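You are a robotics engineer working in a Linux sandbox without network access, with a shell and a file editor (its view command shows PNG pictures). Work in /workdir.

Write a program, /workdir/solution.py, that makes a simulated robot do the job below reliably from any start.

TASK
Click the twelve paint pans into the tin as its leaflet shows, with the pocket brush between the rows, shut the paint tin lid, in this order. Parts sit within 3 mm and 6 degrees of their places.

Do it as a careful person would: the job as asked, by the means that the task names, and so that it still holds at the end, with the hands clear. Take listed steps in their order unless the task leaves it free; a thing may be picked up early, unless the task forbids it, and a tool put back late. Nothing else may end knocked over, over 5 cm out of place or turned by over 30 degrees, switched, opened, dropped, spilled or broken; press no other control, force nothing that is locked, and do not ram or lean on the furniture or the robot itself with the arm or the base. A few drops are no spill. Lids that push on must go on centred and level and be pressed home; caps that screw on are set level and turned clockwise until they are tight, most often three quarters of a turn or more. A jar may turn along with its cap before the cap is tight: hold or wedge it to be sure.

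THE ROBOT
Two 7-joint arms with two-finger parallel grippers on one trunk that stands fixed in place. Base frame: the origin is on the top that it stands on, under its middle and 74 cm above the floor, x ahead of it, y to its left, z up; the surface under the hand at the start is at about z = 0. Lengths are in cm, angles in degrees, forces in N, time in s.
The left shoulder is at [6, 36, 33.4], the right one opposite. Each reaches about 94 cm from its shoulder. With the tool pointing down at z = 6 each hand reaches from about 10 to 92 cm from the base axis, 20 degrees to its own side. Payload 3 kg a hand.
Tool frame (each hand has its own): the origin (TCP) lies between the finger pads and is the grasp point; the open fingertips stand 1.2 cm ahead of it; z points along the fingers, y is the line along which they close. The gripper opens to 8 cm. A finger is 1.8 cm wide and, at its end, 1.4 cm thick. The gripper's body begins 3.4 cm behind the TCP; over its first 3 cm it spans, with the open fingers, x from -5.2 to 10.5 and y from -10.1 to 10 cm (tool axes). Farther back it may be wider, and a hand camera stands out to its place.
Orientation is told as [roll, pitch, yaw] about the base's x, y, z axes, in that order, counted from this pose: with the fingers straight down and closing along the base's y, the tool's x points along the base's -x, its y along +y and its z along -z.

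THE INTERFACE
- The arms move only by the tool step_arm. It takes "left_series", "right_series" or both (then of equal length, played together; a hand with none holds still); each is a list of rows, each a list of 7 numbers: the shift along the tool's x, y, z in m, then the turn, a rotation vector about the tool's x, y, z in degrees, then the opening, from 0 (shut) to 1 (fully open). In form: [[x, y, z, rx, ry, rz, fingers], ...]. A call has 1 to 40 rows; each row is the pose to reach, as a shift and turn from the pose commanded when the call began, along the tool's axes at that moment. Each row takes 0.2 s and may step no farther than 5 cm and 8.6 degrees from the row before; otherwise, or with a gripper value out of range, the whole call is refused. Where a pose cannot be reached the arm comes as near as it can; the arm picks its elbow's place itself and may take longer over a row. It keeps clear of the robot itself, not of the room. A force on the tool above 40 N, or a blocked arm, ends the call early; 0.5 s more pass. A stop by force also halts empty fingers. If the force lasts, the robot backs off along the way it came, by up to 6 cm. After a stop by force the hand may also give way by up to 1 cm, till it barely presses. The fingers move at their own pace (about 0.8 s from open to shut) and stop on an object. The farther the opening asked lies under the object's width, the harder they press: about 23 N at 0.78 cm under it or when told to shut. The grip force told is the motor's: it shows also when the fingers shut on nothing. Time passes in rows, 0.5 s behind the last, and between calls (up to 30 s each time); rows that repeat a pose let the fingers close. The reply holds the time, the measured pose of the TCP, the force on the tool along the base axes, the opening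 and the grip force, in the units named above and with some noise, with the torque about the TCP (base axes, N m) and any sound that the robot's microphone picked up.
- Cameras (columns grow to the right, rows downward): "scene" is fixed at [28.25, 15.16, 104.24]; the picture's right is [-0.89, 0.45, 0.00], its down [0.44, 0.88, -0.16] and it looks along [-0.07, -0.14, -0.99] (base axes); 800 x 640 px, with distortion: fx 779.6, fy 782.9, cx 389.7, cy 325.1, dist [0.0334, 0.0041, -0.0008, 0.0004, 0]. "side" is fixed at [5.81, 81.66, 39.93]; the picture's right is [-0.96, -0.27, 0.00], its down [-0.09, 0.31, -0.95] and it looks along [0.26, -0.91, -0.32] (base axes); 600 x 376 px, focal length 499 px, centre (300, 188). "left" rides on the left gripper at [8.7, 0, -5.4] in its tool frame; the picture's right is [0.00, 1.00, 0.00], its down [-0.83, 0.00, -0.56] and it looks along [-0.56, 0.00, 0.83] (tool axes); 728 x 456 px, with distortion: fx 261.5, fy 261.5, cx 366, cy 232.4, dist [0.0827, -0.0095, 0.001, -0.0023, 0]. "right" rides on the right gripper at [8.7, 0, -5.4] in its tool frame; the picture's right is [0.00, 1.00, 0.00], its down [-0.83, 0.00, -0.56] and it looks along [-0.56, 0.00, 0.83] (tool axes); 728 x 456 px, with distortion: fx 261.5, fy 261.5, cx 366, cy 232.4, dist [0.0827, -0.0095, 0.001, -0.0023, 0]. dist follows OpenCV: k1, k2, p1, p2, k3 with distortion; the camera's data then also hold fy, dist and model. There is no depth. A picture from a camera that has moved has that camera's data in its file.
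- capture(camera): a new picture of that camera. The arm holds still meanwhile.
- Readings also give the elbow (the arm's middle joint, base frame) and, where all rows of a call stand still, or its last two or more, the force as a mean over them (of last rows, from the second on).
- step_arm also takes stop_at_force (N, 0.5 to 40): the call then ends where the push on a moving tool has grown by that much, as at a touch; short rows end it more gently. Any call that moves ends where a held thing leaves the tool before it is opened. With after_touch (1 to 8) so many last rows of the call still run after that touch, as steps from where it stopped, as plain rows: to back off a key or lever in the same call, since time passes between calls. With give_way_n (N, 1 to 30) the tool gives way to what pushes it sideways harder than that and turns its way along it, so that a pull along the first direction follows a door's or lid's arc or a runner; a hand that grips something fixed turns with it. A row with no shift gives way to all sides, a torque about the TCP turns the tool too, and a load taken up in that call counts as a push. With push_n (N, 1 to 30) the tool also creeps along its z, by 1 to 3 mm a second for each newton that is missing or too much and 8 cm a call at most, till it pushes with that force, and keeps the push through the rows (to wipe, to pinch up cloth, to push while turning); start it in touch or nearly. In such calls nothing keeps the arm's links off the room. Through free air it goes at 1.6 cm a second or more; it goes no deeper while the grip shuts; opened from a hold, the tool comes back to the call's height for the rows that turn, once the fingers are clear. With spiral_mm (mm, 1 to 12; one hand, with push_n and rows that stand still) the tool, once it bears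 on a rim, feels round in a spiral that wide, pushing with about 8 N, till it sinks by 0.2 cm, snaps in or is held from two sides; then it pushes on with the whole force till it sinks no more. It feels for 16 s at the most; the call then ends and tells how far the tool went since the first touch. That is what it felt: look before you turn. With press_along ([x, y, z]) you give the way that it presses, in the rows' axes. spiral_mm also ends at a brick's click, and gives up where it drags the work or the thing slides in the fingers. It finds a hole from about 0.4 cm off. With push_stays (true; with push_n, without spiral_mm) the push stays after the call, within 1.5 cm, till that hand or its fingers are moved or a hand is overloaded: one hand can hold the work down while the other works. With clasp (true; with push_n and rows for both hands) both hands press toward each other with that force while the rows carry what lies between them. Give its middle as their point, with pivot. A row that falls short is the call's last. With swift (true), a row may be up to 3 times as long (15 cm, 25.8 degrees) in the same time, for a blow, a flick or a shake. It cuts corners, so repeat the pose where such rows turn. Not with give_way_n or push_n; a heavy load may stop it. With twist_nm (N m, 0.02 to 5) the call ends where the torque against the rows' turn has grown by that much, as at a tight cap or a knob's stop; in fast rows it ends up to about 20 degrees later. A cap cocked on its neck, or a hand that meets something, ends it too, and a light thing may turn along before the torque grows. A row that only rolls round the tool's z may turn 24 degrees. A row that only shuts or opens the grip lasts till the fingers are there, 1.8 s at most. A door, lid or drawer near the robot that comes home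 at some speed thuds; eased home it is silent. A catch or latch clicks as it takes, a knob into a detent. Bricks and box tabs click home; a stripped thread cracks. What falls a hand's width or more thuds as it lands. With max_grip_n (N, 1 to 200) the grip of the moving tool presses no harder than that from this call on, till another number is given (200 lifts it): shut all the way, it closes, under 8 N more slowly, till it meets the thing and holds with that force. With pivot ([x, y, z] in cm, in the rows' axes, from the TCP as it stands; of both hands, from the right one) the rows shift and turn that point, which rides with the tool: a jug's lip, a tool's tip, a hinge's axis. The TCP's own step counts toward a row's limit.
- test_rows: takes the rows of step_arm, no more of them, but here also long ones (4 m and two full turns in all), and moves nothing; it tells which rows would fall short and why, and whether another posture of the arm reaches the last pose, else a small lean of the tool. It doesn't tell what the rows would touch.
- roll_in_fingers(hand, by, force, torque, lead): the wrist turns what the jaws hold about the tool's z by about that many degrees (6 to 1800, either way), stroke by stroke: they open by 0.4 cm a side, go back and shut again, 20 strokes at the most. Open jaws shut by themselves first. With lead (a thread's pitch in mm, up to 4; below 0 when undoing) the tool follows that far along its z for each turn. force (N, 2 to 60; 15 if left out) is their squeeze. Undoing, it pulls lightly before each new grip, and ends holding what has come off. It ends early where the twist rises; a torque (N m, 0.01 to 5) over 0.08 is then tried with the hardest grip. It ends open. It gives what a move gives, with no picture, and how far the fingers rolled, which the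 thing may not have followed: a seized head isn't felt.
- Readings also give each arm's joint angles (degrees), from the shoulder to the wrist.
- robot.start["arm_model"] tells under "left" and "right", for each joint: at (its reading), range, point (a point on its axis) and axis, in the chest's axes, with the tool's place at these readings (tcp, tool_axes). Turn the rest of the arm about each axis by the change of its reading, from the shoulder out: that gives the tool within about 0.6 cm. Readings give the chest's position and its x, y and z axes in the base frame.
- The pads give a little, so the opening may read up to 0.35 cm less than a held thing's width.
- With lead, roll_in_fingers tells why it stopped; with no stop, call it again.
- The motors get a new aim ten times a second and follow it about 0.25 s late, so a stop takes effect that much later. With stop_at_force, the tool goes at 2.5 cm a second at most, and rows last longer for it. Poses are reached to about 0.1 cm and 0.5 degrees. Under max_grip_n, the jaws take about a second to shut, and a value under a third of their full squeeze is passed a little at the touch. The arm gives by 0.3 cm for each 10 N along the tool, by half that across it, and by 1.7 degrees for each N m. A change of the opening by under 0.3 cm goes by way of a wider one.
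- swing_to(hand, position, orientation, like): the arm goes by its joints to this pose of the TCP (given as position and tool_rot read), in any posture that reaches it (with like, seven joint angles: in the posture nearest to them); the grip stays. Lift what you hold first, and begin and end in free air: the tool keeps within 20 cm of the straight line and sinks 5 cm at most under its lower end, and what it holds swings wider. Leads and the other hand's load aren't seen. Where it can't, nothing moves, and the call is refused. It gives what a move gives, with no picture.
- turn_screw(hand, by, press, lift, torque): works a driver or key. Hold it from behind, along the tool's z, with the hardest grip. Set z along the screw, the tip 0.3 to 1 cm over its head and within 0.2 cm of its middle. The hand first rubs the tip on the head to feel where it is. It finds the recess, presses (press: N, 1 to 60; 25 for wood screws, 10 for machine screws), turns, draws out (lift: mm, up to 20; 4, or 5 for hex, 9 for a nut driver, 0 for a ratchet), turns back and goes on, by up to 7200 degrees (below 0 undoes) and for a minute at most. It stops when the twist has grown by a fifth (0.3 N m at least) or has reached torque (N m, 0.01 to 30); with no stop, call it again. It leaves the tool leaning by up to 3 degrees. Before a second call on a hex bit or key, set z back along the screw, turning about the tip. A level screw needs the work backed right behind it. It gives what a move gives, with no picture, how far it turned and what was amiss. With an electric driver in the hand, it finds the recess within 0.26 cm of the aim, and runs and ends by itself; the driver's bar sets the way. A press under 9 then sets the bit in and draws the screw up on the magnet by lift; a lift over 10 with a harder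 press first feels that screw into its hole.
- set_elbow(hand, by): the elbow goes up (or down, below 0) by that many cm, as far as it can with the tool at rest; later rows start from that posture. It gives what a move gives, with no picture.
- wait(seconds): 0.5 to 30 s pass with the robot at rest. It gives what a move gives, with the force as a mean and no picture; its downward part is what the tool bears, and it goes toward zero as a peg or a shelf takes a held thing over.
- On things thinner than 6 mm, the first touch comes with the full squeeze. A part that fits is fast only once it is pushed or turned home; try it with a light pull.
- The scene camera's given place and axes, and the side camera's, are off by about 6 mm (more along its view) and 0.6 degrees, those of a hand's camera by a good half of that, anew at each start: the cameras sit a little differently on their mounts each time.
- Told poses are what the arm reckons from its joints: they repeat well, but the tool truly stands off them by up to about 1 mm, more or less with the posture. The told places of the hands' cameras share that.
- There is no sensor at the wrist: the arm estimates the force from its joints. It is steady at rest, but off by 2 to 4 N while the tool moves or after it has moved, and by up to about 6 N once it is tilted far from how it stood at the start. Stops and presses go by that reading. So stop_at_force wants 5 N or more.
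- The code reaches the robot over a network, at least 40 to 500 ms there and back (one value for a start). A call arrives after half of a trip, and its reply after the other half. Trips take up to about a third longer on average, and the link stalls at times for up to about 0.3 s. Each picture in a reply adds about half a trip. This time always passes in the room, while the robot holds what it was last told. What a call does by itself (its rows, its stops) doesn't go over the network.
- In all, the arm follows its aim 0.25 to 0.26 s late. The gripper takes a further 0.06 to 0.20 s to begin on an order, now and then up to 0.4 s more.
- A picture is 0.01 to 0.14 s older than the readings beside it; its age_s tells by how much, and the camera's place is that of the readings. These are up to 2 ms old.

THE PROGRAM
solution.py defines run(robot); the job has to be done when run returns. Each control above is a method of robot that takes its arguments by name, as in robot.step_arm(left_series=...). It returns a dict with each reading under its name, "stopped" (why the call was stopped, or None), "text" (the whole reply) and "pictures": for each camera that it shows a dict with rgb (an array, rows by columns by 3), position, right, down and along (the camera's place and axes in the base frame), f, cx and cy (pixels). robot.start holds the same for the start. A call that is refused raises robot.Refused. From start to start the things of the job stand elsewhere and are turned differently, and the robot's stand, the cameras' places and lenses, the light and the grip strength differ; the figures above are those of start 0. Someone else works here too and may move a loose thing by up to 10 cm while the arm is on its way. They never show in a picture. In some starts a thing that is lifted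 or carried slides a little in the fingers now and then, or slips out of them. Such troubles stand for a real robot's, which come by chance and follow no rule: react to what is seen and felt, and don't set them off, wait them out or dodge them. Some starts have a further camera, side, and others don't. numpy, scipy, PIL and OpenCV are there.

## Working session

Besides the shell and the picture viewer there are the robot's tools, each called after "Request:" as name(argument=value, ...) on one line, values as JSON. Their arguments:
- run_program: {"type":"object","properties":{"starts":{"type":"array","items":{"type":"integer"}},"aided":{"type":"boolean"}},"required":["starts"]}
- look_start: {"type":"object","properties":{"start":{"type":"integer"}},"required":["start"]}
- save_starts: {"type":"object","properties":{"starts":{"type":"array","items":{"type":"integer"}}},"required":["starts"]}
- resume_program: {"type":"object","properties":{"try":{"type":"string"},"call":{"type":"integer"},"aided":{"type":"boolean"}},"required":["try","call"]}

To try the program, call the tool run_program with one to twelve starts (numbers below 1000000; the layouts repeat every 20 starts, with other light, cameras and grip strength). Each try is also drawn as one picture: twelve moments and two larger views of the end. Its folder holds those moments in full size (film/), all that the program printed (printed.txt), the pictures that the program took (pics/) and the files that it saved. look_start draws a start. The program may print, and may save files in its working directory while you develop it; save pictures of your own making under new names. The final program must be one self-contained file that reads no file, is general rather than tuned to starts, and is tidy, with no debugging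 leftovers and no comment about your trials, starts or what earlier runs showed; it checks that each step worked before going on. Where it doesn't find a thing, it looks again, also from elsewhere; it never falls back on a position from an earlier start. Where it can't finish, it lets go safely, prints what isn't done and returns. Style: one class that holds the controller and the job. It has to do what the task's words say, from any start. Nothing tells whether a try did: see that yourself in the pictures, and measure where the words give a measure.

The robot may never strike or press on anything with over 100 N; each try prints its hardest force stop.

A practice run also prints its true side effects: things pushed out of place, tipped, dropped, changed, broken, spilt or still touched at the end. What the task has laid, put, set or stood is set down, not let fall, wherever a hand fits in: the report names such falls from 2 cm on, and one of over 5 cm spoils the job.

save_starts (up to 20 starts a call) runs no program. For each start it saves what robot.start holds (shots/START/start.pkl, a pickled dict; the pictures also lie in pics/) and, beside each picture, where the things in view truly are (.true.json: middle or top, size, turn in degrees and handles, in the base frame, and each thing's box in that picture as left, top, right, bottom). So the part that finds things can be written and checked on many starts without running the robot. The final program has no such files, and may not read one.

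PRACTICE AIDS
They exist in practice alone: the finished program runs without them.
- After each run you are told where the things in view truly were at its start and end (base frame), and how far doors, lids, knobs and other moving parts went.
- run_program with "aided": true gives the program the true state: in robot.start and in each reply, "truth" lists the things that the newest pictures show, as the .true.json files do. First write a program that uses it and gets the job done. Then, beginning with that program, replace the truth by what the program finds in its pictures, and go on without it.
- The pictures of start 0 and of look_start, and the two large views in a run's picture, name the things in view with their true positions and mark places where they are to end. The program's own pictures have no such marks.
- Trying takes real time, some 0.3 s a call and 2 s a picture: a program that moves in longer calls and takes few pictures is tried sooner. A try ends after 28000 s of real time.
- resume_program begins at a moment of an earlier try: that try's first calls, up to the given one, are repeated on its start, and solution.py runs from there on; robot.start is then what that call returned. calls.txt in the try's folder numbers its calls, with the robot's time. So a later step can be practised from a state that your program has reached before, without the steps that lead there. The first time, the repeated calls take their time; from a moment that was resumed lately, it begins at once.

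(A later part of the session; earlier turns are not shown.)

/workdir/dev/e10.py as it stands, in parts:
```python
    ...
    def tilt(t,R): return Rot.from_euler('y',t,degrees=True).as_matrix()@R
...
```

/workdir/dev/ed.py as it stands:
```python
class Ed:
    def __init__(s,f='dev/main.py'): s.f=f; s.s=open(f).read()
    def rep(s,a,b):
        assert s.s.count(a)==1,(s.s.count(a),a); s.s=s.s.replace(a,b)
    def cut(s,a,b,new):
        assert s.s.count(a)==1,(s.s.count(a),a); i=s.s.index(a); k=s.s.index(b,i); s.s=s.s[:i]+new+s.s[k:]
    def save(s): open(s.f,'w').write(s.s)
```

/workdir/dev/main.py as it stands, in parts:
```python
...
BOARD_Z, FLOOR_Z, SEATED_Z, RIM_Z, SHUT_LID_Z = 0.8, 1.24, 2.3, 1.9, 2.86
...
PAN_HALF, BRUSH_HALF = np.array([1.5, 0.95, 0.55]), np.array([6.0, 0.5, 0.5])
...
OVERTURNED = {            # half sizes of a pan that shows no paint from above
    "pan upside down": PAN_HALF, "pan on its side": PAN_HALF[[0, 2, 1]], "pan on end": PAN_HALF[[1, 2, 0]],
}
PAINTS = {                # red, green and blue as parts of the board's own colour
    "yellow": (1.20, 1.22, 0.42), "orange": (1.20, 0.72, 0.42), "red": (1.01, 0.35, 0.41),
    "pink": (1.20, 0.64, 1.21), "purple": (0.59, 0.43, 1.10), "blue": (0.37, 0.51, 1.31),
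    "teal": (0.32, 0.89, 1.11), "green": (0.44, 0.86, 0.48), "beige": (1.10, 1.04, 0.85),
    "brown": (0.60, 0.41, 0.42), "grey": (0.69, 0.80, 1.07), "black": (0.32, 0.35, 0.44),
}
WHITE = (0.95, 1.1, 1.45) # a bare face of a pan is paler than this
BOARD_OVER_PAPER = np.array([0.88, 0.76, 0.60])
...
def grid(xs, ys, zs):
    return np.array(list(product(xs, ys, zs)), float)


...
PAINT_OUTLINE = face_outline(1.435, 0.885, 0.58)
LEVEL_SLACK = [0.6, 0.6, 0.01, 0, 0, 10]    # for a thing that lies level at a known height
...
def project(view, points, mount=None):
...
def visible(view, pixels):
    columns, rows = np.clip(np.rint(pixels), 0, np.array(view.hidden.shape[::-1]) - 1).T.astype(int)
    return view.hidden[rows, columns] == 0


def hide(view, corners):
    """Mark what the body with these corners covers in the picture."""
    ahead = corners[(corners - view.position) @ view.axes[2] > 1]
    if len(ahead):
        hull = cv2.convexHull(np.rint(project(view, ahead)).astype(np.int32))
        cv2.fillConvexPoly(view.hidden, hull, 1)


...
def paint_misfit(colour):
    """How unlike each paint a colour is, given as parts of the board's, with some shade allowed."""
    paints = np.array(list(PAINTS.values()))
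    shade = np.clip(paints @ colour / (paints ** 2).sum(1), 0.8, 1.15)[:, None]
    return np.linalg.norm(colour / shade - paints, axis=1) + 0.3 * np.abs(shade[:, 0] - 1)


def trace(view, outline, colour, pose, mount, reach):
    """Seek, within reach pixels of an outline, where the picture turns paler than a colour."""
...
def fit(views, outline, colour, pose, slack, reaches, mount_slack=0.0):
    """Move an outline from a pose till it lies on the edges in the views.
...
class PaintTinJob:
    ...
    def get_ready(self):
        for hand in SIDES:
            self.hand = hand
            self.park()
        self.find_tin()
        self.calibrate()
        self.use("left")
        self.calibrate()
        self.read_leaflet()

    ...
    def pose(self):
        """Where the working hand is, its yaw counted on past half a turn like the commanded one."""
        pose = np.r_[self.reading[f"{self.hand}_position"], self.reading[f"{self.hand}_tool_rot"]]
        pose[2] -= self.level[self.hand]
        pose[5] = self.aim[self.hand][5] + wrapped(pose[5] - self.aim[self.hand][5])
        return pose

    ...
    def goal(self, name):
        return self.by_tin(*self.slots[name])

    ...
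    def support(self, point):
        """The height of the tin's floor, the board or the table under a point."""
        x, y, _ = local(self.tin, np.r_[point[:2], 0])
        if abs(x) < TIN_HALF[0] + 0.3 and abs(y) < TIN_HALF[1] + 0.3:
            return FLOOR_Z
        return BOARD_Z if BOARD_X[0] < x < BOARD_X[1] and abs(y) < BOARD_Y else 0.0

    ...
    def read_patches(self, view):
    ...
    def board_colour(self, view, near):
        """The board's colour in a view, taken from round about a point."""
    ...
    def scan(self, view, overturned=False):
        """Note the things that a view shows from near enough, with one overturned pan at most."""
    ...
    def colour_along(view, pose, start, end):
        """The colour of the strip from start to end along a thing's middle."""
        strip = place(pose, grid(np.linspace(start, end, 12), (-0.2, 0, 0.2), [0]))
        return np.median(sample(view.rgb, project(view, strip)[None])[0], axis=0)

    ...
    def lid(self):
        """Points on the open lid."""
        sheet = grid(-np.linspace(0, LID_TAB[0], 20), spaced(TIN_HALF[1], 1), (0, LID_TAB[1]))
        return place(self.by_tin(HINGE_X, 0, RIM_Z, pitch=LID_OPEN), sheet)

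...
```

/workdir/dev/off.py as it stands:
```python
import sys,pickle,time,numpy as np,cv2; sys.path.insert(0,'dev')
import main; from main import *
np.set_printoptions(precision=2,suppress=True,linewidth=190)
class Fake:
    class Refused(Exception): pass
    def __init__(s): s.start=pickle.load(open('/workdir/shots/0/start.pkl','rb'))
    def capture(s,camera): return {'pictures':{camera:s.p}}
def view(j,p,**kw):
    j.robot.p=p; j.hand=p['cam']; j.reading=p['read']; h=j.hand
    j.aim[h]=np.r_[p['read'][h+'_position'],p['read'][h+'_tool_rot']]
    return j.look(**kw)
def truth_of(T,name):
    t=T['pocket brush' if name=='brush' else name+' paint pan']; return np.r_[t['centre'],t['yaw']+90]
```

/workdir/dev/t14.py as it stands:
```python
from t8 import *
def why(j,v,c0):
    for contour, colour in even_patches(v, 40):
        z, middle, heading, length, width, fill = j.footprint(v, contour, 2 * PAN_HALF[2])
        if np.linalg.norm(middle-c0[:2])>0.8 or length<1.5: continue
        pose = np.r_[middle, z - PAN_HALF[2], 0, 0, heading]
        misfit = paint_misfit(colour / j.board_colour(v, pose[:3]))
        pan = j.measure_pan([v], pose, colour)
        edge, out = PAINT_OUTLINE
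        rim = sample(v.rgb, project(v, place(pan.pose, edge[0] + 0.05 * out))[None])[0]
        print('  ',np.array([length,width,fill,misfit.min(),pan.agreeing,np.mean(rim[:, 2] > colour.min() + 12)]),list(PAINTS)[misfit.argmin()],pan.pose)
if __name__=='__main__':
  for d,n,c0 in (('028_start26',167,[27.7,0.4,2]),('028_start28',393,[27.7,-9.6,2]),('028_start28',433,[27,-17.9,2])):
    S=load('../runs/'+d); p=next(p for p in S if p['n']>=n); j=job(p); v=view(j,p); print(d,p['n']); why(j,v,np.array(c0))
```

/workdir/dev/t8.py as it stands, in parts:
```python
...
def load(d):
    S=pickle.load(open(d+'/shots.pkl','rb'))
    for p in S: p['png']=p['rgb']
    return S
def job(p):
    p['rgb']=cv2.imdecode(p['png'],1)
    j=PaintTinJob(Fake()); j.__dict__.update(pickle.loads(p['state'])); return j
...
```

```bash
cd /workdir; cat > dev/t15.py <<'E'
from t8 import *
from multiprocessing import Pool
def work(a):
    d,p=a; j=job(p); v=view(j,p); out=[]
    if j.tin is None or not p['truth']: return out
    j.things={}; j.done=set(); j.scan(v)
    for t in p['truth']:
        if 'paint pan' not in t['name'] or t['tilt']>45: continue
        n=t['name'].split()[0]; c=np.array(t['centre'],float); dist=np.linalg.norm(v.position-c); el=(v.position[2]-2)/dist
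        px=project(v,c+grid((-1.6,1.6),(-1.6,1.6),[0.5]))
        q=j.things.pop(n,None); e=None if q is None else np.linalg.norm((q-np.r_[c,0,0,0])[:2])
        if e is not None and e>1.5: out.append(('false',d,p['n'],n,q,el))
        elif dist<26 and el>0.55 and visible(v,px).all(): out.append(('tin' if j.support(c)==FLOOR_Z else 'board',t['tilt']>5,e,d,p['n'],n))
    names={t['name'].split()[0] for t in p['truth']}
    out+=[('false',d,p['n'],n,q,(v.position[2]-2)/np.linalg.norm(v.position-q[:3])) for n,q in j.things.items() if n!='brush' and n in names]
    return out
if __name__=='__main__':
    jobs=[(d,p) for d in sys.argv[1:] for p in load('../runs/'+d) if p['by'] in (['search'],['home_in'])]
    R=sum(Pool(2).map(work,jobs,chunksize=4),[])
    for k in ('board','tin'):
        for tl in (False,True):
            A=[r for r in R if r[0]==k and r[1]==tl]; E=[r[2] for r in A if r[2] is not None]
            if E: print(k,'tilted' if tl else 'flat',len(E),'of',len(A),np.percentile(E,[50,90,99,100]),Counter(r[5] for r in A if r[2] is None).most_common(4))
    for r in [r for r in R if r[0]=='false'][:12]: print(*r)
E
cd dev; D="028_start23 028_start26 028_start28 028_start30 022_start22 022_start25 022_start29"; python t15.py $D
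cd ..; python - <<'E'
import sys; sys.path.insert(0,'dev')
from ed import Ed
e=Ed()
e.cut('''        """A pan lies flat outside the tin if''','''    def measure_brush''','''        """A pan lies flat on the board or the tin's floor if it seems to, else at any height and tilt."""
        start = np.r_[pose[:2], self.support(pose) + PAN_HALF[2], 0, 0, pose[5]]
        flat = fit(views, PAINT_OUTLINE, colour, start, LEVEL_SLACK, (4, 2, 2))
        loose = fit(views, PAINT_OUTLINE, colour, pose, [0.6, 0.6, 0.3 * len(views), 5, 5, 10], (6, 3, 2))
        raised = len(views) > 1 and loose.pose[2] > start[2] + 0.3
        return loose if flat.agreeing < min(1 if raised else 0.75, loose.agreeing) else flat

''')
e.rep('1.2 < width < 2.3','1.0 < width < 2.3')
e.save()
E
cd dev; python t15.py $D
```

```text
board flat 706 of 713 [0.06 0.12 0.38 1.  ] [('teal', 7)]
board tilted 29 of 37 [0.19 0.44 0.51 0.53] [('brown', 5), ('red', 3)]
tin flat 968 of 1094 [0.09 0.17 0.41 0.71] [('grey', 31), ('black', 26), ('brown', 25), ('beige', 22)]
tin tilted 4 of 4 [0.1  0.16 0.18 0.18] []
false 028_start23 234 orange [26.49  5.83  1.42  1.36 -4.67  0.73] 0.5648304104575146
false 028_start26 175 teal [33.82 14.41  1.35  0.    0.   14.27] 0.5953903131116657
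false 028_start26 233 black [30.63 -4.51  1.63 -0.07  3.51 -7.81] 0.38318053960620757
false 028_start28 62 brown [ 39.55 -32.84   1.39  -7.47   0.1   88.75] 0.6415070894772394
false 028_start28 135 black [ 30.17 -14.03   1.78  -2.86  -5.62  14.25] 0.8335092332347779
false 028_start28 292 beige [33.24 -5.13  1.81  0.33 -0.83 -0.37] 0.9785983000857249
false 028_start28 294 beige [33.22 -5.12  1.93  0.41  0.77 -0.47] 0.9841293529597378
false 028_start28 352 black [28.83  0.99  1.35  0.    0.   -4.84] 0.5412771190247
false 028_start28 524 black [ 28.73   1.01   1.53 -17.24   0.46  -4.99] 0.36461591811586325
false 028_start28 672 beige [33.17 -5.12  1.96 -0.27  0.32 -0.27] 0.9777693750297507
false 028_start28 675 beige [33.15 -5.16  1.99 -1.66  0.47 -0.72] 0.9740071312679437
false 028_start28 678 beige [33.21 -5.15  1.84  0.49 -1.37 -0.29] 0.9852600164225138
board flat 706 of 713 [0.06 0.12 0.38 1.  ] [('teal', 7)]
board tilted 36 of 37 [0.23 0.54 0.67 0.68] [('red', 1)]
tin flat 986 of 1093 [0.07 0.14 0.25 0.35] [('grey', 28), ('brown', 25), ('black', 24), ('beige', 21)]
tin tilted 4 of 4 [0.1  0.16 0.18 0.18] []
false 028_start23 234 orange [26.49  5.83  1.42  1.36 -4.67  0.73] 0.5648304104575146
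false 028_start26 175 teal [33.82 14.41  1.35  0.    0.   14.27] 0.5953903131116657
false 028_start26 233 black [30.64 -4.12  1.79  0.    0.    0.74] 0.38318053960620757
false 028_start28 62 brown [ 39.55 -32.84   1.39  -7.47   0.1   88.75] 0.6415070894772394
false 028_start28 81 beige [ 40.01 -16.65   1.36 -11.2    6.6  -84.32] 0.4465449984092945
false 028_start28 135 black [ 30.17 -14.03   1.78  -2.86  -5.62  14.25] 0.8335092332347779
false 028_start28 244 black [ 27.79 -10.     1.79   0.     0.    -0.53] 0.9276095023412188
false 028_start28 292 beige [33.23 -5.13  1.79  0.    0.   -0.19] 0.9785983000857249
false 028_start28 294 beige [33.27 -5.12  1.79  0.    0.   -0.56] 0.9841293529597378
false 028_start28 336 black [ 33.15  -0.39   2.2  -17.52  -1.41  -0.96] 0.5178640064886417
false 028_start28 352 black [28.83  0.99  1.35  0.    0.   -4.83] 0.5412771190247
false 028_start28 524 black [ 28.73   1.01   1.53 -17.24   0.46  -4.99] 0.36461591811586325
```

```bash
cd /workdir; python - <<'E'
import sys; sys.path.insert(0,'dev')
from ed import Ed
e=Ed()
e.rep('''        return loose if flat.agreeing < min(1 if raised else 0.75, loose.agreeing) else flat
''','''        better = flat.agreeing < (loose.agreeing if raised else 0.75)
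        return loose if better and loose.agreeing > 0.8 else flat
''')
e.cut('''        for _, name, pose, colour in sorted(sights''','''                if name in OVERTURNED:
                    self.forget''','''        for _, name, pose, colour in sorted(sights, key=lambda sight: sight[0]):
            ray = view.position - pose[:3]
            near = np.linalg.norm(ray) < min(33, 2 * ray[2]) and pose[0] > 9
            seated = any(np.linalg.norm((pose - self.things[other])[:3]) < 0.6 for other in self.done)
            if near and not seated and name not in self.done:
''')
e.save()
E
cd dev; D="028_start23 028_start26 028_start28 028_start30 022_start22 022_start25 022_start29"; python t15.py $D
python - <<'E'
from t8 import *
from t14 import why
S=load('../runs/028_start28'); ims=[]
for n in (292,294,678):
    p=next(p for p in S if p['n']>=n); j=job(p); v=view(j,p); c0=np.array([33.3,-5.15,2.3]); 
    col=j.colour_along(v,np.r_[c0,0,0,0],-1,1); b=j.board_colour(v,c0); print(col,b,col/b,paint_misfit(col/b))
    ims.append(p['rgb'][...,::-1])
cv2.imwrite('/tmp/a.png',np.hstack(ims[:2]))
E
```

```text
board flat 706 of 713 [0.06 0.12 0.38 1.  ] [('teal', 7)]
board tilted 32 of 37 [0.21 0.59 0.79 0.84] [('red', 5)]
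tin flat 985 of 1093 [0.07 0.14 0.25 0.35] [('grey', 28), ('brown', 25), ('black', 24), ('beige', 21)]
tin tilted 4 of 4 [0.1  0.16 0.18 0.18] []
false 028_start23 234 orange [26.49  5.83  1.42  1.36 -4.67  0.73] 0.5648304104575146
false 028_start26 175 teal [33.82 14.41  1.35  0.    0.   14.27] 0.5953903131116657
false 028_start28 244 black [ 27.79 -10.     1.79   0.     0.    -0.53] 0.9276095023412188
false 028_start28 292 beige [33.23 -5.13  1.79  0.    0.   -0.19] 0.9785983000857249
false 028_start28 294 beige [33.27 -5.12  1.79  0.    0.   -0.56] 0.9841293529597378
false 028_start28 352 black [28.83  0.99  1.35  0.    0.   -4.83] 0.5412771190247
false 028_start28 521 black [28.74  1.14  1.35  0.    0.   -3.04] 0.3952740066697604
false 028_start28 524 black [ 28.73   1.01   1.53 -17.24   0.46  -4.99] 0.36461591811586325
false 028_start28 672 beige [33.21 -5.13  1.79  0.    0.   -0.34] 0.9777693750297507
false 028_start28 675 beige [33.21 -5.16  1.79  0.    0.   -0.7 ] 0.9740071312679437
false 028_start28 678 beige [33.21 -5.15  1.79  0.    0.   -0.28] 0.9852600164225138
false 028_start28 680 beige [33.22 -5.24  1.79  0.    0.   -0.12] 0.9717280353388889
[254.72 165.62  96.59] [243.78 204.86 156.15] [1.04 0.81 0.62] [0.48 0.28 0.43 0.64 0.82 1.25 1.08 0.54 0.25 0.49 0.65 0.74]
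[254.88 162.71  97.29] [238.56 200.13 152.4 ] [1.07 0.81 0.64] [0.49 0.27 0.44 0.63 0.8  1.26 1.07 0.56 0.25 0.51 0.64 0.76]
[254.75 168.51 100.62] [237.3  197.88 148.55] [1.07 0.85 0.68] [0.49 0.31 0.48 0.64 0.77 1.25 1.01 0.56 0.2  0.54 0.59 0.79]
```

View /tmp/a.png

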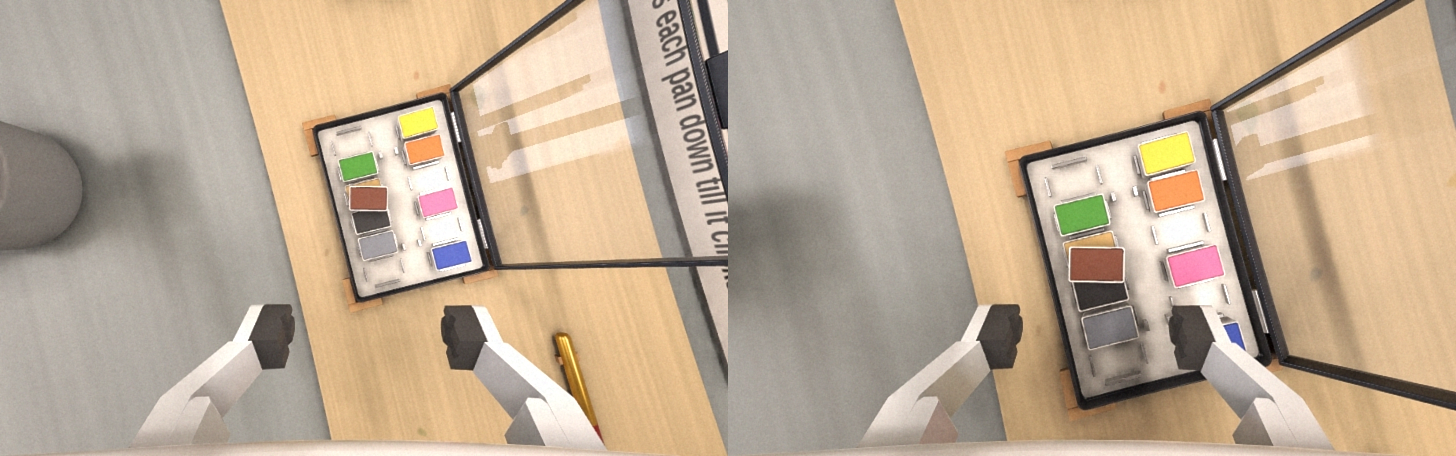

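```bash
cd /workdir/dev; cat > t16.py <<'E'
from t8 import *
from multiprocessing import Pool
import glob
def work(d):
    out=[]
    for p in load(d):
        if p['by'] not in (['search'],['home_in'],['inspect']) or not p['truth']: continue
        try: j=job(p); v=view(j,p)
        except Exception: continue
        for cc in (j.lid(), j.leaflet): hide(v,cc)
        T=[t for t in p['truth'] if 'paint pan' in t['name'] or 'brush' in t['name']]
        for t in T:
            if 'paint pan' not in t['name'] or t['tilt']>10: continue
            c=np.array(t['centre'],float); ray=v.position-c; dist=np.linalg.norm(ray)
            if any(o is not t and o['centre'][2]>c[2]+0.3 and np.hypot(*(o['centre']-c)[:2])<(7 if 'brush' in o['name'] else 3) for o in T): continue
            px=project(v,c+grid((-1.3,1.3),(-1.3,1.3),[0.5]))
            if dist>min(33,2*ray[2]) or not visible(v,px).all(): continue
            col=j.colour_along(v,np.r_[c+[0,0,.55],0,0,t['yaw']+90],-.8,.8); b=j.board_colour(v,c)
            out.append((d[-11:],p['n'],t['name'].split()[0],col,b,p['by'][0],j.support(c)==FLOOR_Z))
    return out
if __name__=='__main__':
    D=[d[:-10] for d in sorted(glob.glob('../runs/*/shots.pkl')) if d[8:11] in sys.argv[1:]]
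    R=sum(Pool(2).map(work,D,chunksize=1),[]); pickle.dump(R,open('/tmp/col.pkl','wb')); print(len(D),len(R))
E
python t16.py 016 017 022 027 028; cat > t17.py <<'E'
from off import *
R=pickle.load(open('/tmp/col.pkl','rb')); N=list(PAINTS)
C=np.array([r[3] for r in R]); B=np.array([r[4] for r in R]); L=np.array([N.index(r[2]) for r in R]); P=np.array(list(PAINTS.values()))
def rep(name,M):
    own=M[np.arange(len(L)),L]; O=M.copy(); O[np.arange(len(L)),L]=9; m=O.min(1)-own
    print(name,'wrong',(m<0).sum(),'<.05',(m<.05).sum(),'<.1',(m<.1).sum(),'own',np.percentile(own,[50,99,99.9,100]))
    print('    ',Counter((N[L[i]],N[O[i].argmin()],R[i][0][-2:],'T' if R[i][6] else 'B') for i in np.where(m<.07)[0]).most_common(12)); return m
if __name__=='__main__':
    rep('now',np.array([paint_misfit(c/b) for c,b in zip(C,B)]))
    ok=(C.max(1)<250)
    for k,n in enumerate(N): X=(C/B)[ok&(L==k)]; print(n,len(X),(L==k).sum(),P[k],np.median(X,0),np.percentile(X,1,0),np.percentile(X,99,0))
    print(np.percentile(B,[0,5,50,95,100],0))
E
python t17.py
```

```text
26 7205
now wrong 17 <.05 32 <.1 69 own [0.05 0.23 0.31 0.68]
     [(('orange', 'beige', '28', 'T'), 10), (('black', 'brown', '23', 'T'), 6), (('yellow', 'beige', '28', 'T'), 6), (('yellow', 'beige', '23', 'B'), 3), (('yellow', 'beige', '11', 'T'), 2), (('black', 'brown', '26', 'B'), 2), (('yellow', 'beige', '27', 'B'), 2), (('black', 'grey', '23', 'T'), 2), (('orange', 'red', '19', 'T'), 1), (('black', 'grey', '27', 'B'), 1), (('orange', 'beige', '27', 'B'), 1), (('black', 'grey', '23', 'B'), 1)]
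yellow 449 607 [1.2  1.22 0.42] [1.19 1.21 0.33] [0.98 0.96 0.17] [1.37 1.4  0.64]
orange 510 624 [1.2  0.72 0.42] [1.18 0.69 0.35] [0.99 0.55 0.26] [1.36 0.85 0.6 ]
red 655 663 [1.01 0.35 0.41] [1.01 0.31 0.37] [0.8  0.21 0.25] [1.13 0.5  0.6 ]
pink 492 588 [1.2  0.64 1.21] [1.17 0.63 1.18] [0.95 0.47 0.9 ] [1.34 0.76 1.38]
purple 660 660 [0.59 0.43 1.1 ] [0.58 0.4  1.1 ] [0.46 0.32 0.9 ] [0.69 0.55 1.32]
blue 549 549 [0.37 0.51 1.31] [0.32 0.48 1.32] [0.24 0.39 1.14] [0.46 0.62 1.61]
teal 572 572 [0.32 0.89 1.11] [0.31 0.89 1.12] [0.22 0.74 0.93] [0.41 1.   1.26]
green 643 643 [0.44 0.86 0.48] [0.43 0.86 0.47] [0.35 0.72 0.34] [0.53 1.   0.61]
beige 582 648 [1.1  1.04 0.85] [1.1  1.04 0.84] [0.97 0.9  0.71] [1.25 1.18 0.97]
brown 479 479 [0.6  0.41 0.42] [0.61 0.42 0.42] [0.51 0.33 0.3 ] [0.69 0.53 0.57]
grey 633 633 [0.69 0.8  1.07] [0.69 0.8  1.08] [0.58 0.66 0.91] [0.81 0.93 1.28]
black 539 539 [0.32 0.35 0.44] [0.31 0.34 0.43] [0.23 0.26 0.33] [0.49 0.53 0.66]
[[119.61  91.68  62.85]
 [163.31 130.68  90.98]
 [196.   159.32 115.52]
 [229.34 189.99 142.37]
 [254.44 220.11 168.64]]
```

```bash
cd /workdir/dev; cat > t18.py <<'E'
from t17 import *
W=0.76/BOARD_OVER_PAPER
def mis(c,b,P,ks,kv,sh,ve,mode):
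    S,V=[a.ravel()[:,None,None] for a in np.meshgrid(sh,ve)]
    pred=S*P+V*W if mode==0 else np.sqrt(np.maximum((S*P)**2+V*W**2,0))
    pred=np.minimum(pred,255/b)
    return (np.linalg.norm(pred-c/b,axis=2)+ks*np.abs(S[...,0]-1)+kv*np.abs(V[...,0])).min(0)
ok=(C.max(1)<250); P2=np.array([np.median((C/B)[ok&(L==k)],0) for k in range(12)]).round(2); print(P2.tolist())
for name,a in (('clip',(P2,.3,0,np.arange(.8,1.21,.05),[0],0)),('veil',(P2,.3,.7,np.arange(.8,1.21,.05),np.arange(-.05,.21,.05),0)),
   ('veil2',(P2,.3,.7,np.arange(.8,1.21,.05),np.arange(-.05,.21,.025),1)),('veil2b',(P2,.3,.4,np.arange(.8,1.21,.05),np.arange(-.05,.21,.025),1)),('veil2c',(P2,.3,.5,np.arange(.8,1.21,.05),np.arange(0,.21,.05),1))):
    m=rep(name,np.array([mis(c,b,*a) for c,b in zip(C,B)]))
for i in np.argsort(m)[:14]: print(R[i][:3],R[i][5],C[i].round(),B[i].round(),C[i]/B[i],round(m[i],2))
E
python t18.py
```

```text
[[1.190000057220459, 1.2100000381469727, 0.33000001311302185], [1.1799999475479126, 0.6899999976158142, 0.3499999940395355], [1.0099999904632568, 0.3100000023841858, 0.3700000047683716], [1.1699999570846558, 0.6299999952316284, 1.1799999475479126], [0.5799999833106995, 0.4000000059604645, 1.100000023841858], [0.3199999928474426, 0.47999998927116394, 1.3200000524520874], [0.3100000023841858, 0.8899999856948853, 1.1200000047683716], [0.4300000071525574, 0.8600000143051147, 0.4699999988079071], [1.100000023841858, 1.0399999618530273, 0.8399999737739563], [0.6100000143051147, 0.41999998688697815, 0.41999998688697815], [0.6899999976158142, 0.800000011920929, 1.0800000429153442], [0.3100000023841858, 0.3400000035762787, 0.4300000071525574]]
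clip wrong 33 <.05 66 <.1 119 own [0.05 0.26 0.37 0.75]
     [(('orange', 'beige', '28', 'T'), 14), (('red', 'orange', '23', 'B'), 9), (('yellow', 'beige', '28', 'T'), 8), (('yellow', 'beige', '23', 'B'), 7), (('red', 'orange', '28', 'T'), 7), (('black', 'brown', '23', 'T'), 6), (('orange', 'beige', '23', 'B'), 4), (('black', 'brown', '26', 'B'), 3), (('orange', 'beige', '27', 'B'), 3), (('yellow', 'beige', '27', 'B'), 3), (('yellow', 'beige', '28', 'B'), 3), (('black', 'grey', '23', 'T'), 3)]
veil wrong 13 <.05 29 <.1 44 own [0.05 0.19 0.27 0.75]
     [(('orange', 'beige', '28', 'T'), 10), (('yellow', 'beige', '23', 'B'), 5), (('yellow', 'beige', '27', 'B'), 3), (('black', 'grey', '23', 'T'), 3), (('yellow', 'beige', '28', 'T'), 2), (('yellow', 'beige', '11', 'B'), 1), (('yellow', 'beige', '11', 'T'), 1), (('black', 'grey', '27', 'B'), 1), (('orange', 'beige', '27', 'B'), 1), (('black', 'grey', '23', 'B'), 1), (('orange', 'beige', '23', 'B'), 1), (('green', 'beige', '30', 'B'), 1)]
veil2 wrong 5 <.05 10 <.1 22 own [0.04 0.14 0.22 0.73]
     [(('orange', 'beige', '28', 'T'), 6), (('black', 'grey', '23', 'T'), 2), (('black', 'grey', '27', 'B'), 1), (('black', 'grey', '23', 'B'), 1), (('orange', 'beige', '23', 'B'), 1), (('green', 'beige', '30', 'B'), 1), (('teal', 'beige', '26', 'B'), 1)]
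veil2b wrong 4 <.05 7 <.1 14 own [0.04 0.11 0.18 0.67]
     [(('orange', 'beige', '28', 'T'), 2), (('grey', 'black', '16', 'B'), 1), (('black', 'grey', '27', 'B'), 1), (('black', 'grey', '23', 'B'), 1), (('orange', 'beige', '23', 'B'), 1), (('green', 'beige', '30', 'B'), 1), (('teal', 'beige', '26', 'B'), 1), (('grey', 'black', '28', 'T'), 1)]
veil2c wrong 4 <.05 9 <.1 12 own [0.05 0.13 0.2  0.69]
     [(('orange', 'beige', '28', 'T'), 4), (('grey', 'black', '16', 'B'), 1), (('black', 'grey', '27', 'B'), 1), (('black', 'grey', '23', 'B'), 1), (('orange', 'beige', '23', 'B'), 1), (('green', 'beige', '30', 'B'), 1), (('teal', 'beige', '26', 'B'), 1), (('grey', 'black', '28', 'T'), 1)]
('028_start26', 175, 'teal') home_in [192. 153. 103.] [185. 147. 102.] [1.04 1.05 1.02] -0.51
('027_start30', 114, 'green') home_in [189. 153. 105.] [186. 151. 104.] [1.02 1.01 1.01] -0.41
('027_start23', 694, 'orange') home_in [239. 148. 119.] [193. 156. 116.] [1.24 0.95 1.02] -0.25
('022_start27', 184, 'black') home_in [92. 85. 85.] [179. 142. 109.] [0.51 0.6  0.78] -0.01
('028_start28', 294, 'grey') home_in [124. 119. 119.] [238. 200. 153.] [0.52 0.59 0.78] 0.01
('016_start16', 304, 'grey') home_in [88. 80. 76.] [174. 138.  96.] [0.51 0.58 0.79] 0.02
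('027_start23', 692, 'black') home_in [86. 77. 73.] [171. 135.  96.] [0.5  0.57 0.76] 0.04
('028_start28', 675, 'orange') home_in [254. 171. 102.] [244. 204. 152.] [1.04 0.84 0.67] 0.05
('028_start28', 678, 'orange') home_in [254. 168. 101.] [239. 198. 149.] [1.06 0.85 0.68] 0.05
('028_start28', 672, 'orange') home_in [254. 163.  97.] [233. 193. 144.] [1.09 0.84 0.67] 0.06
('028_start28', 399, 'orange') home_in [255. 166.  99.] [233. 195. 148.] [1.09 0.85 0.67] 0.07
('028_start28', 401, 'orange') home_in [254. 155.  91.] [208. 172. 132.] [1.22 0.9  0.69] 0.09
('028_start28', 749, 'orange') home_in [255. 157.  94.] [224. 185. 139.] [1.14 0.85 0.68] 0.1
('028_start28', 585, 'green') home_in [53. 98. 28.] [191. 159. 117.] [0.27 0.62 0.24] 0.11
```

```bash
cd /workdir; python - <<'E'
import sys; sys.path.insert(0,'dev')
from ed import Ed
e=Ed()
e.cut('''    "yellow": (1.20''','''}
WHITE''','''    "yellow": (1.19, 1.21, 0.33), "orange": (1.18, 0.69, 0.35), "red": (1.01, 0.31, 0.37),
    "pink": (1.17, 0.63, 1.18), "purple": (0.58, 0.40, 1.10), "blue": (0.32, 0.48, 1.32),
    "teal": (0.31, 0.89, 1.12), "green": (0.43, 0.86, 0.47), "beige": (1.10, 1.04, 0.84),
    "brown": (0.61, 0.42, 0.42), "grey": (0.69, 0.80, 1.08), "black": (0.31, 0.34, 0.43),
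''')
e.cut('def paint_misfit(colour):','def trace(','''def paint_misfit(colour, board):
    """How unlike each paint a colour is beside the board's, allowing for shade, glare and clipping."""
    shade, glare, _ = grid(np.linspace(0.8, 1.2, 9), np.linspace(0, 0.12, 5), [0]).T[..., None, None]
    lit = np.sqrt((shade * list(PAINTS.values())) ** 2 + glare / BOARD_OVER_PAPER ** 2)
    misfit = np.linalg.norm(np.minimum(lit, 255 / board) - colour / board, axis=2, keepdims=True)
    return (misfit + 0.3 * np.abs(shade - 1) + 0.85 * glare).min(0)[:, 0]


''')
e.rep('paint_misfit(colour / paper / BOARD_OVER_PAPER)','paint_misfit(colour, paper * BOARD_OVER_PAPER)')
e.rep('''            misfit = paint_misfit(colour / self.board_colour(view, pose[:3]))
            if misfit.min() > 0.35:
''','''            misfit = paint_misfit(colour, self.board_colour(view, pose[:3]))
            if misfit.min() > min(0.28, np.sort(misfit)[1] - 0.07):
''')
e.rep('''            if list(PAINTS)[paint_misfit(colour / self.board_colour(view, goal[:3])).argmin()] != name:
''','''            misfit = paint_misfit(colour, self.board_colour(view, goal[:3]))
            if misfit[list(PAINTS).index(name)] > misfit.min() + 0.07:
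''')
e.save()
E
cd dev; python - <<'E'
from t17 import *
rep('now',np.array([paint_misfit(c,b) for c,b in zip(C,B)]))
from t8 import *
import glob,main
from scipy.optimize import linear_sum_assignment as lsa
def spy(M):
    a=lsa(M); own=M[a]; gaps=[]
    for i in range(12):
        M2=M.copy(); M2[i,a[1][i]]=9; gaps.append(M2[lsa(M2)].sum()-own.sum())
    spy.out='n %d worst %.2f gap %.2f'%(M.shape[1],own.max(),min(gaps)); return a
main.linear_sum_assignment=spy
out=[]
for d in sorted(glob.glob('../runs/0[12]*/shots.pkl')):
    for p in load(d[:-10]):
        if p['by']==['read_leaflet']:
            j=job(p); v=view(j,p); ok=j.read_patches(v); out.append((d[8:-10],ok,spy.out,''.join(n[0]+n[-1] for n in sorted(PAINTS,key=lambda n:(-j.slots[n][0],-j.slots[n][1]))),j.slots['brush'][5]))
print(Counter(o[1:2]+o[3:] for o in out)); print(sorted(o[2][-4:] for o in out)[:5], sorted(o[2] for o in out)[-3:])
E
D="028_start23 028_start26 028_start28 028_start30 022_start22 022_start25 022_start29"; python t15.py $D
```

```text
now wrong 4 <.05 7 <.1 13 own [0.05 0.13 0.2  0.69]
     [(('orange', 'beige', '28', 'T'), 4), (('grey', 'black', '16', 'B'), 1), (('black', 'grey', '27', 'B'), 1), (('black', 'grey', '23', 'B'), 1), (('orange', 'beige', '23', 'B'), 1), (('green', 'beige', '30', 'B'), 1), (('teal', 'beige', '26', 'B'), 1), (('grey', 'black', '28', 'T'), 1)]
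board flat 706 of 713 [0.06 0.12 0.38 1.  ] [('teal', 7)]
board tilted 32 of 37 [0.21 0.59 0.79 0.84] [('red', 5)]
tin flat 989 of 1099 [0.07 0.14 0.25 0.35] [('grey', 29), ('beige', 28), ('brown', 25), ('black', 23)]
tin tilted 4 of 4 [0.1  0.16 0.18 0.18] []
false 028_start23 234 orange [26.49  5.83  1.42  1.36 -4.67  0.73] 0.5648304104575146
false 028_start23 561 yellow [ 27.92 -25.14   1.5  -10.27  -1.74  58.95] 0.6017540531845758
false 028_start26 175 teal [33.82 14.41  1.35  0.    0.   14.27] 0.5953903131116657
false 028_start28 244 black [ 27.79 -10.     1.79   0.     0.    -0.53] 0.9276095023412188
false 028_start28 352 black [28.83  0.99  1.35  0.    0.   -4.83] 0.5412771190247
false 028_start28 521 black [28.74  1.14  1.35  0.    0.   -3.04] 0.3952740066697604
false 028_start28 524 black [ 28.73   1.01   1.53 -17.24   0.46  -4.99] 0.36461591811586325
false 028_start28 698 black [30.49 -1.86  1.49 -6.41  3.59  4.69] 0.8415072251777366
false 028_start28 719 black [30.49 -1.67  1.46 -7.72  3.6   5.5 ] 0.8797809215954222Traceback (most recent call last):
  File "<stdin>", line 15, in <module>
KeyError: 'by'
```

```bash
cd /workdir/dev; python - <<'E'
from t8 import *
from t14 import why
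import glob,main
from scipy.optimize import linear_sum_assignment as lsa
def spy(M):
    a=lsa(M); own=M[a]; gaps=[]
    for i in range(12):
        M2=M.copy(); M2[i,a[1][i]]=9; gaps.append(M2[lsa(M2)].sum()-own.sum())
    spy.out='n %d worst %.2f gap %.2f'%(M.shape[1],own.max(),min(gaps)); return a
main.linear_sum_assignment=spy
out=[]
for d in sorted(glob.glob('../runs/0[12]*/shots.pkl')):
    for p in load(d[:-10]):
        if p.get('by')==['read_leaflet']:
            j=job(p); v=view(j,p); ok=j.read_patches(v); out.append((d[8:-10],ok,spy.out,''.join(n[0]+n[-1] for n in sorted(PAINTS,key=lambda n:(-j.slots[n][0],-j.slots[n][1]))),j.slots['brush'][5]))
print(Counter(o[1:2]+o[3:] for o in out)); print(sorted(o[2][-4:] for o in out)[:5], sorted(o[2] for o in out)[-3:])
S=load('../runs/028_start28'); p=next(p for p in S if p['n']>=698); j=job(p); v=view(j,p); c0=np.array([30.49,-1.86,2]); why(j,v,c0)
im=p['rgb'][...,::-1].copy(); c=project(v,c0); cv2.circle(im,tuple(map(int,c)),2,(0,255,0),-1); cv2.imwrite('/tmp/a.png',im)
E
```

```text
Counter({(True, 'ywoerdpkpebetlgnbebngybk', 90): 27})
['0.02', '0.02', '0.05', '0.05', '0.06'] ['n 15 worst 0.11 gap 0.06', 'n 15 worst 0.11 gap 0.06', 'n 16 worst 0.11 gap 0.05']Traceback (most recent call last):
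  File "<stdin>", line 17, in <module>
  File "/workdir/dev/t14.py", line 7, in why
    misfit = paint_misfit(colour / j.board_colour(v, pose[:3]))
TypeError: paint_misfit() missing 1 required positional argument: 'board'
```

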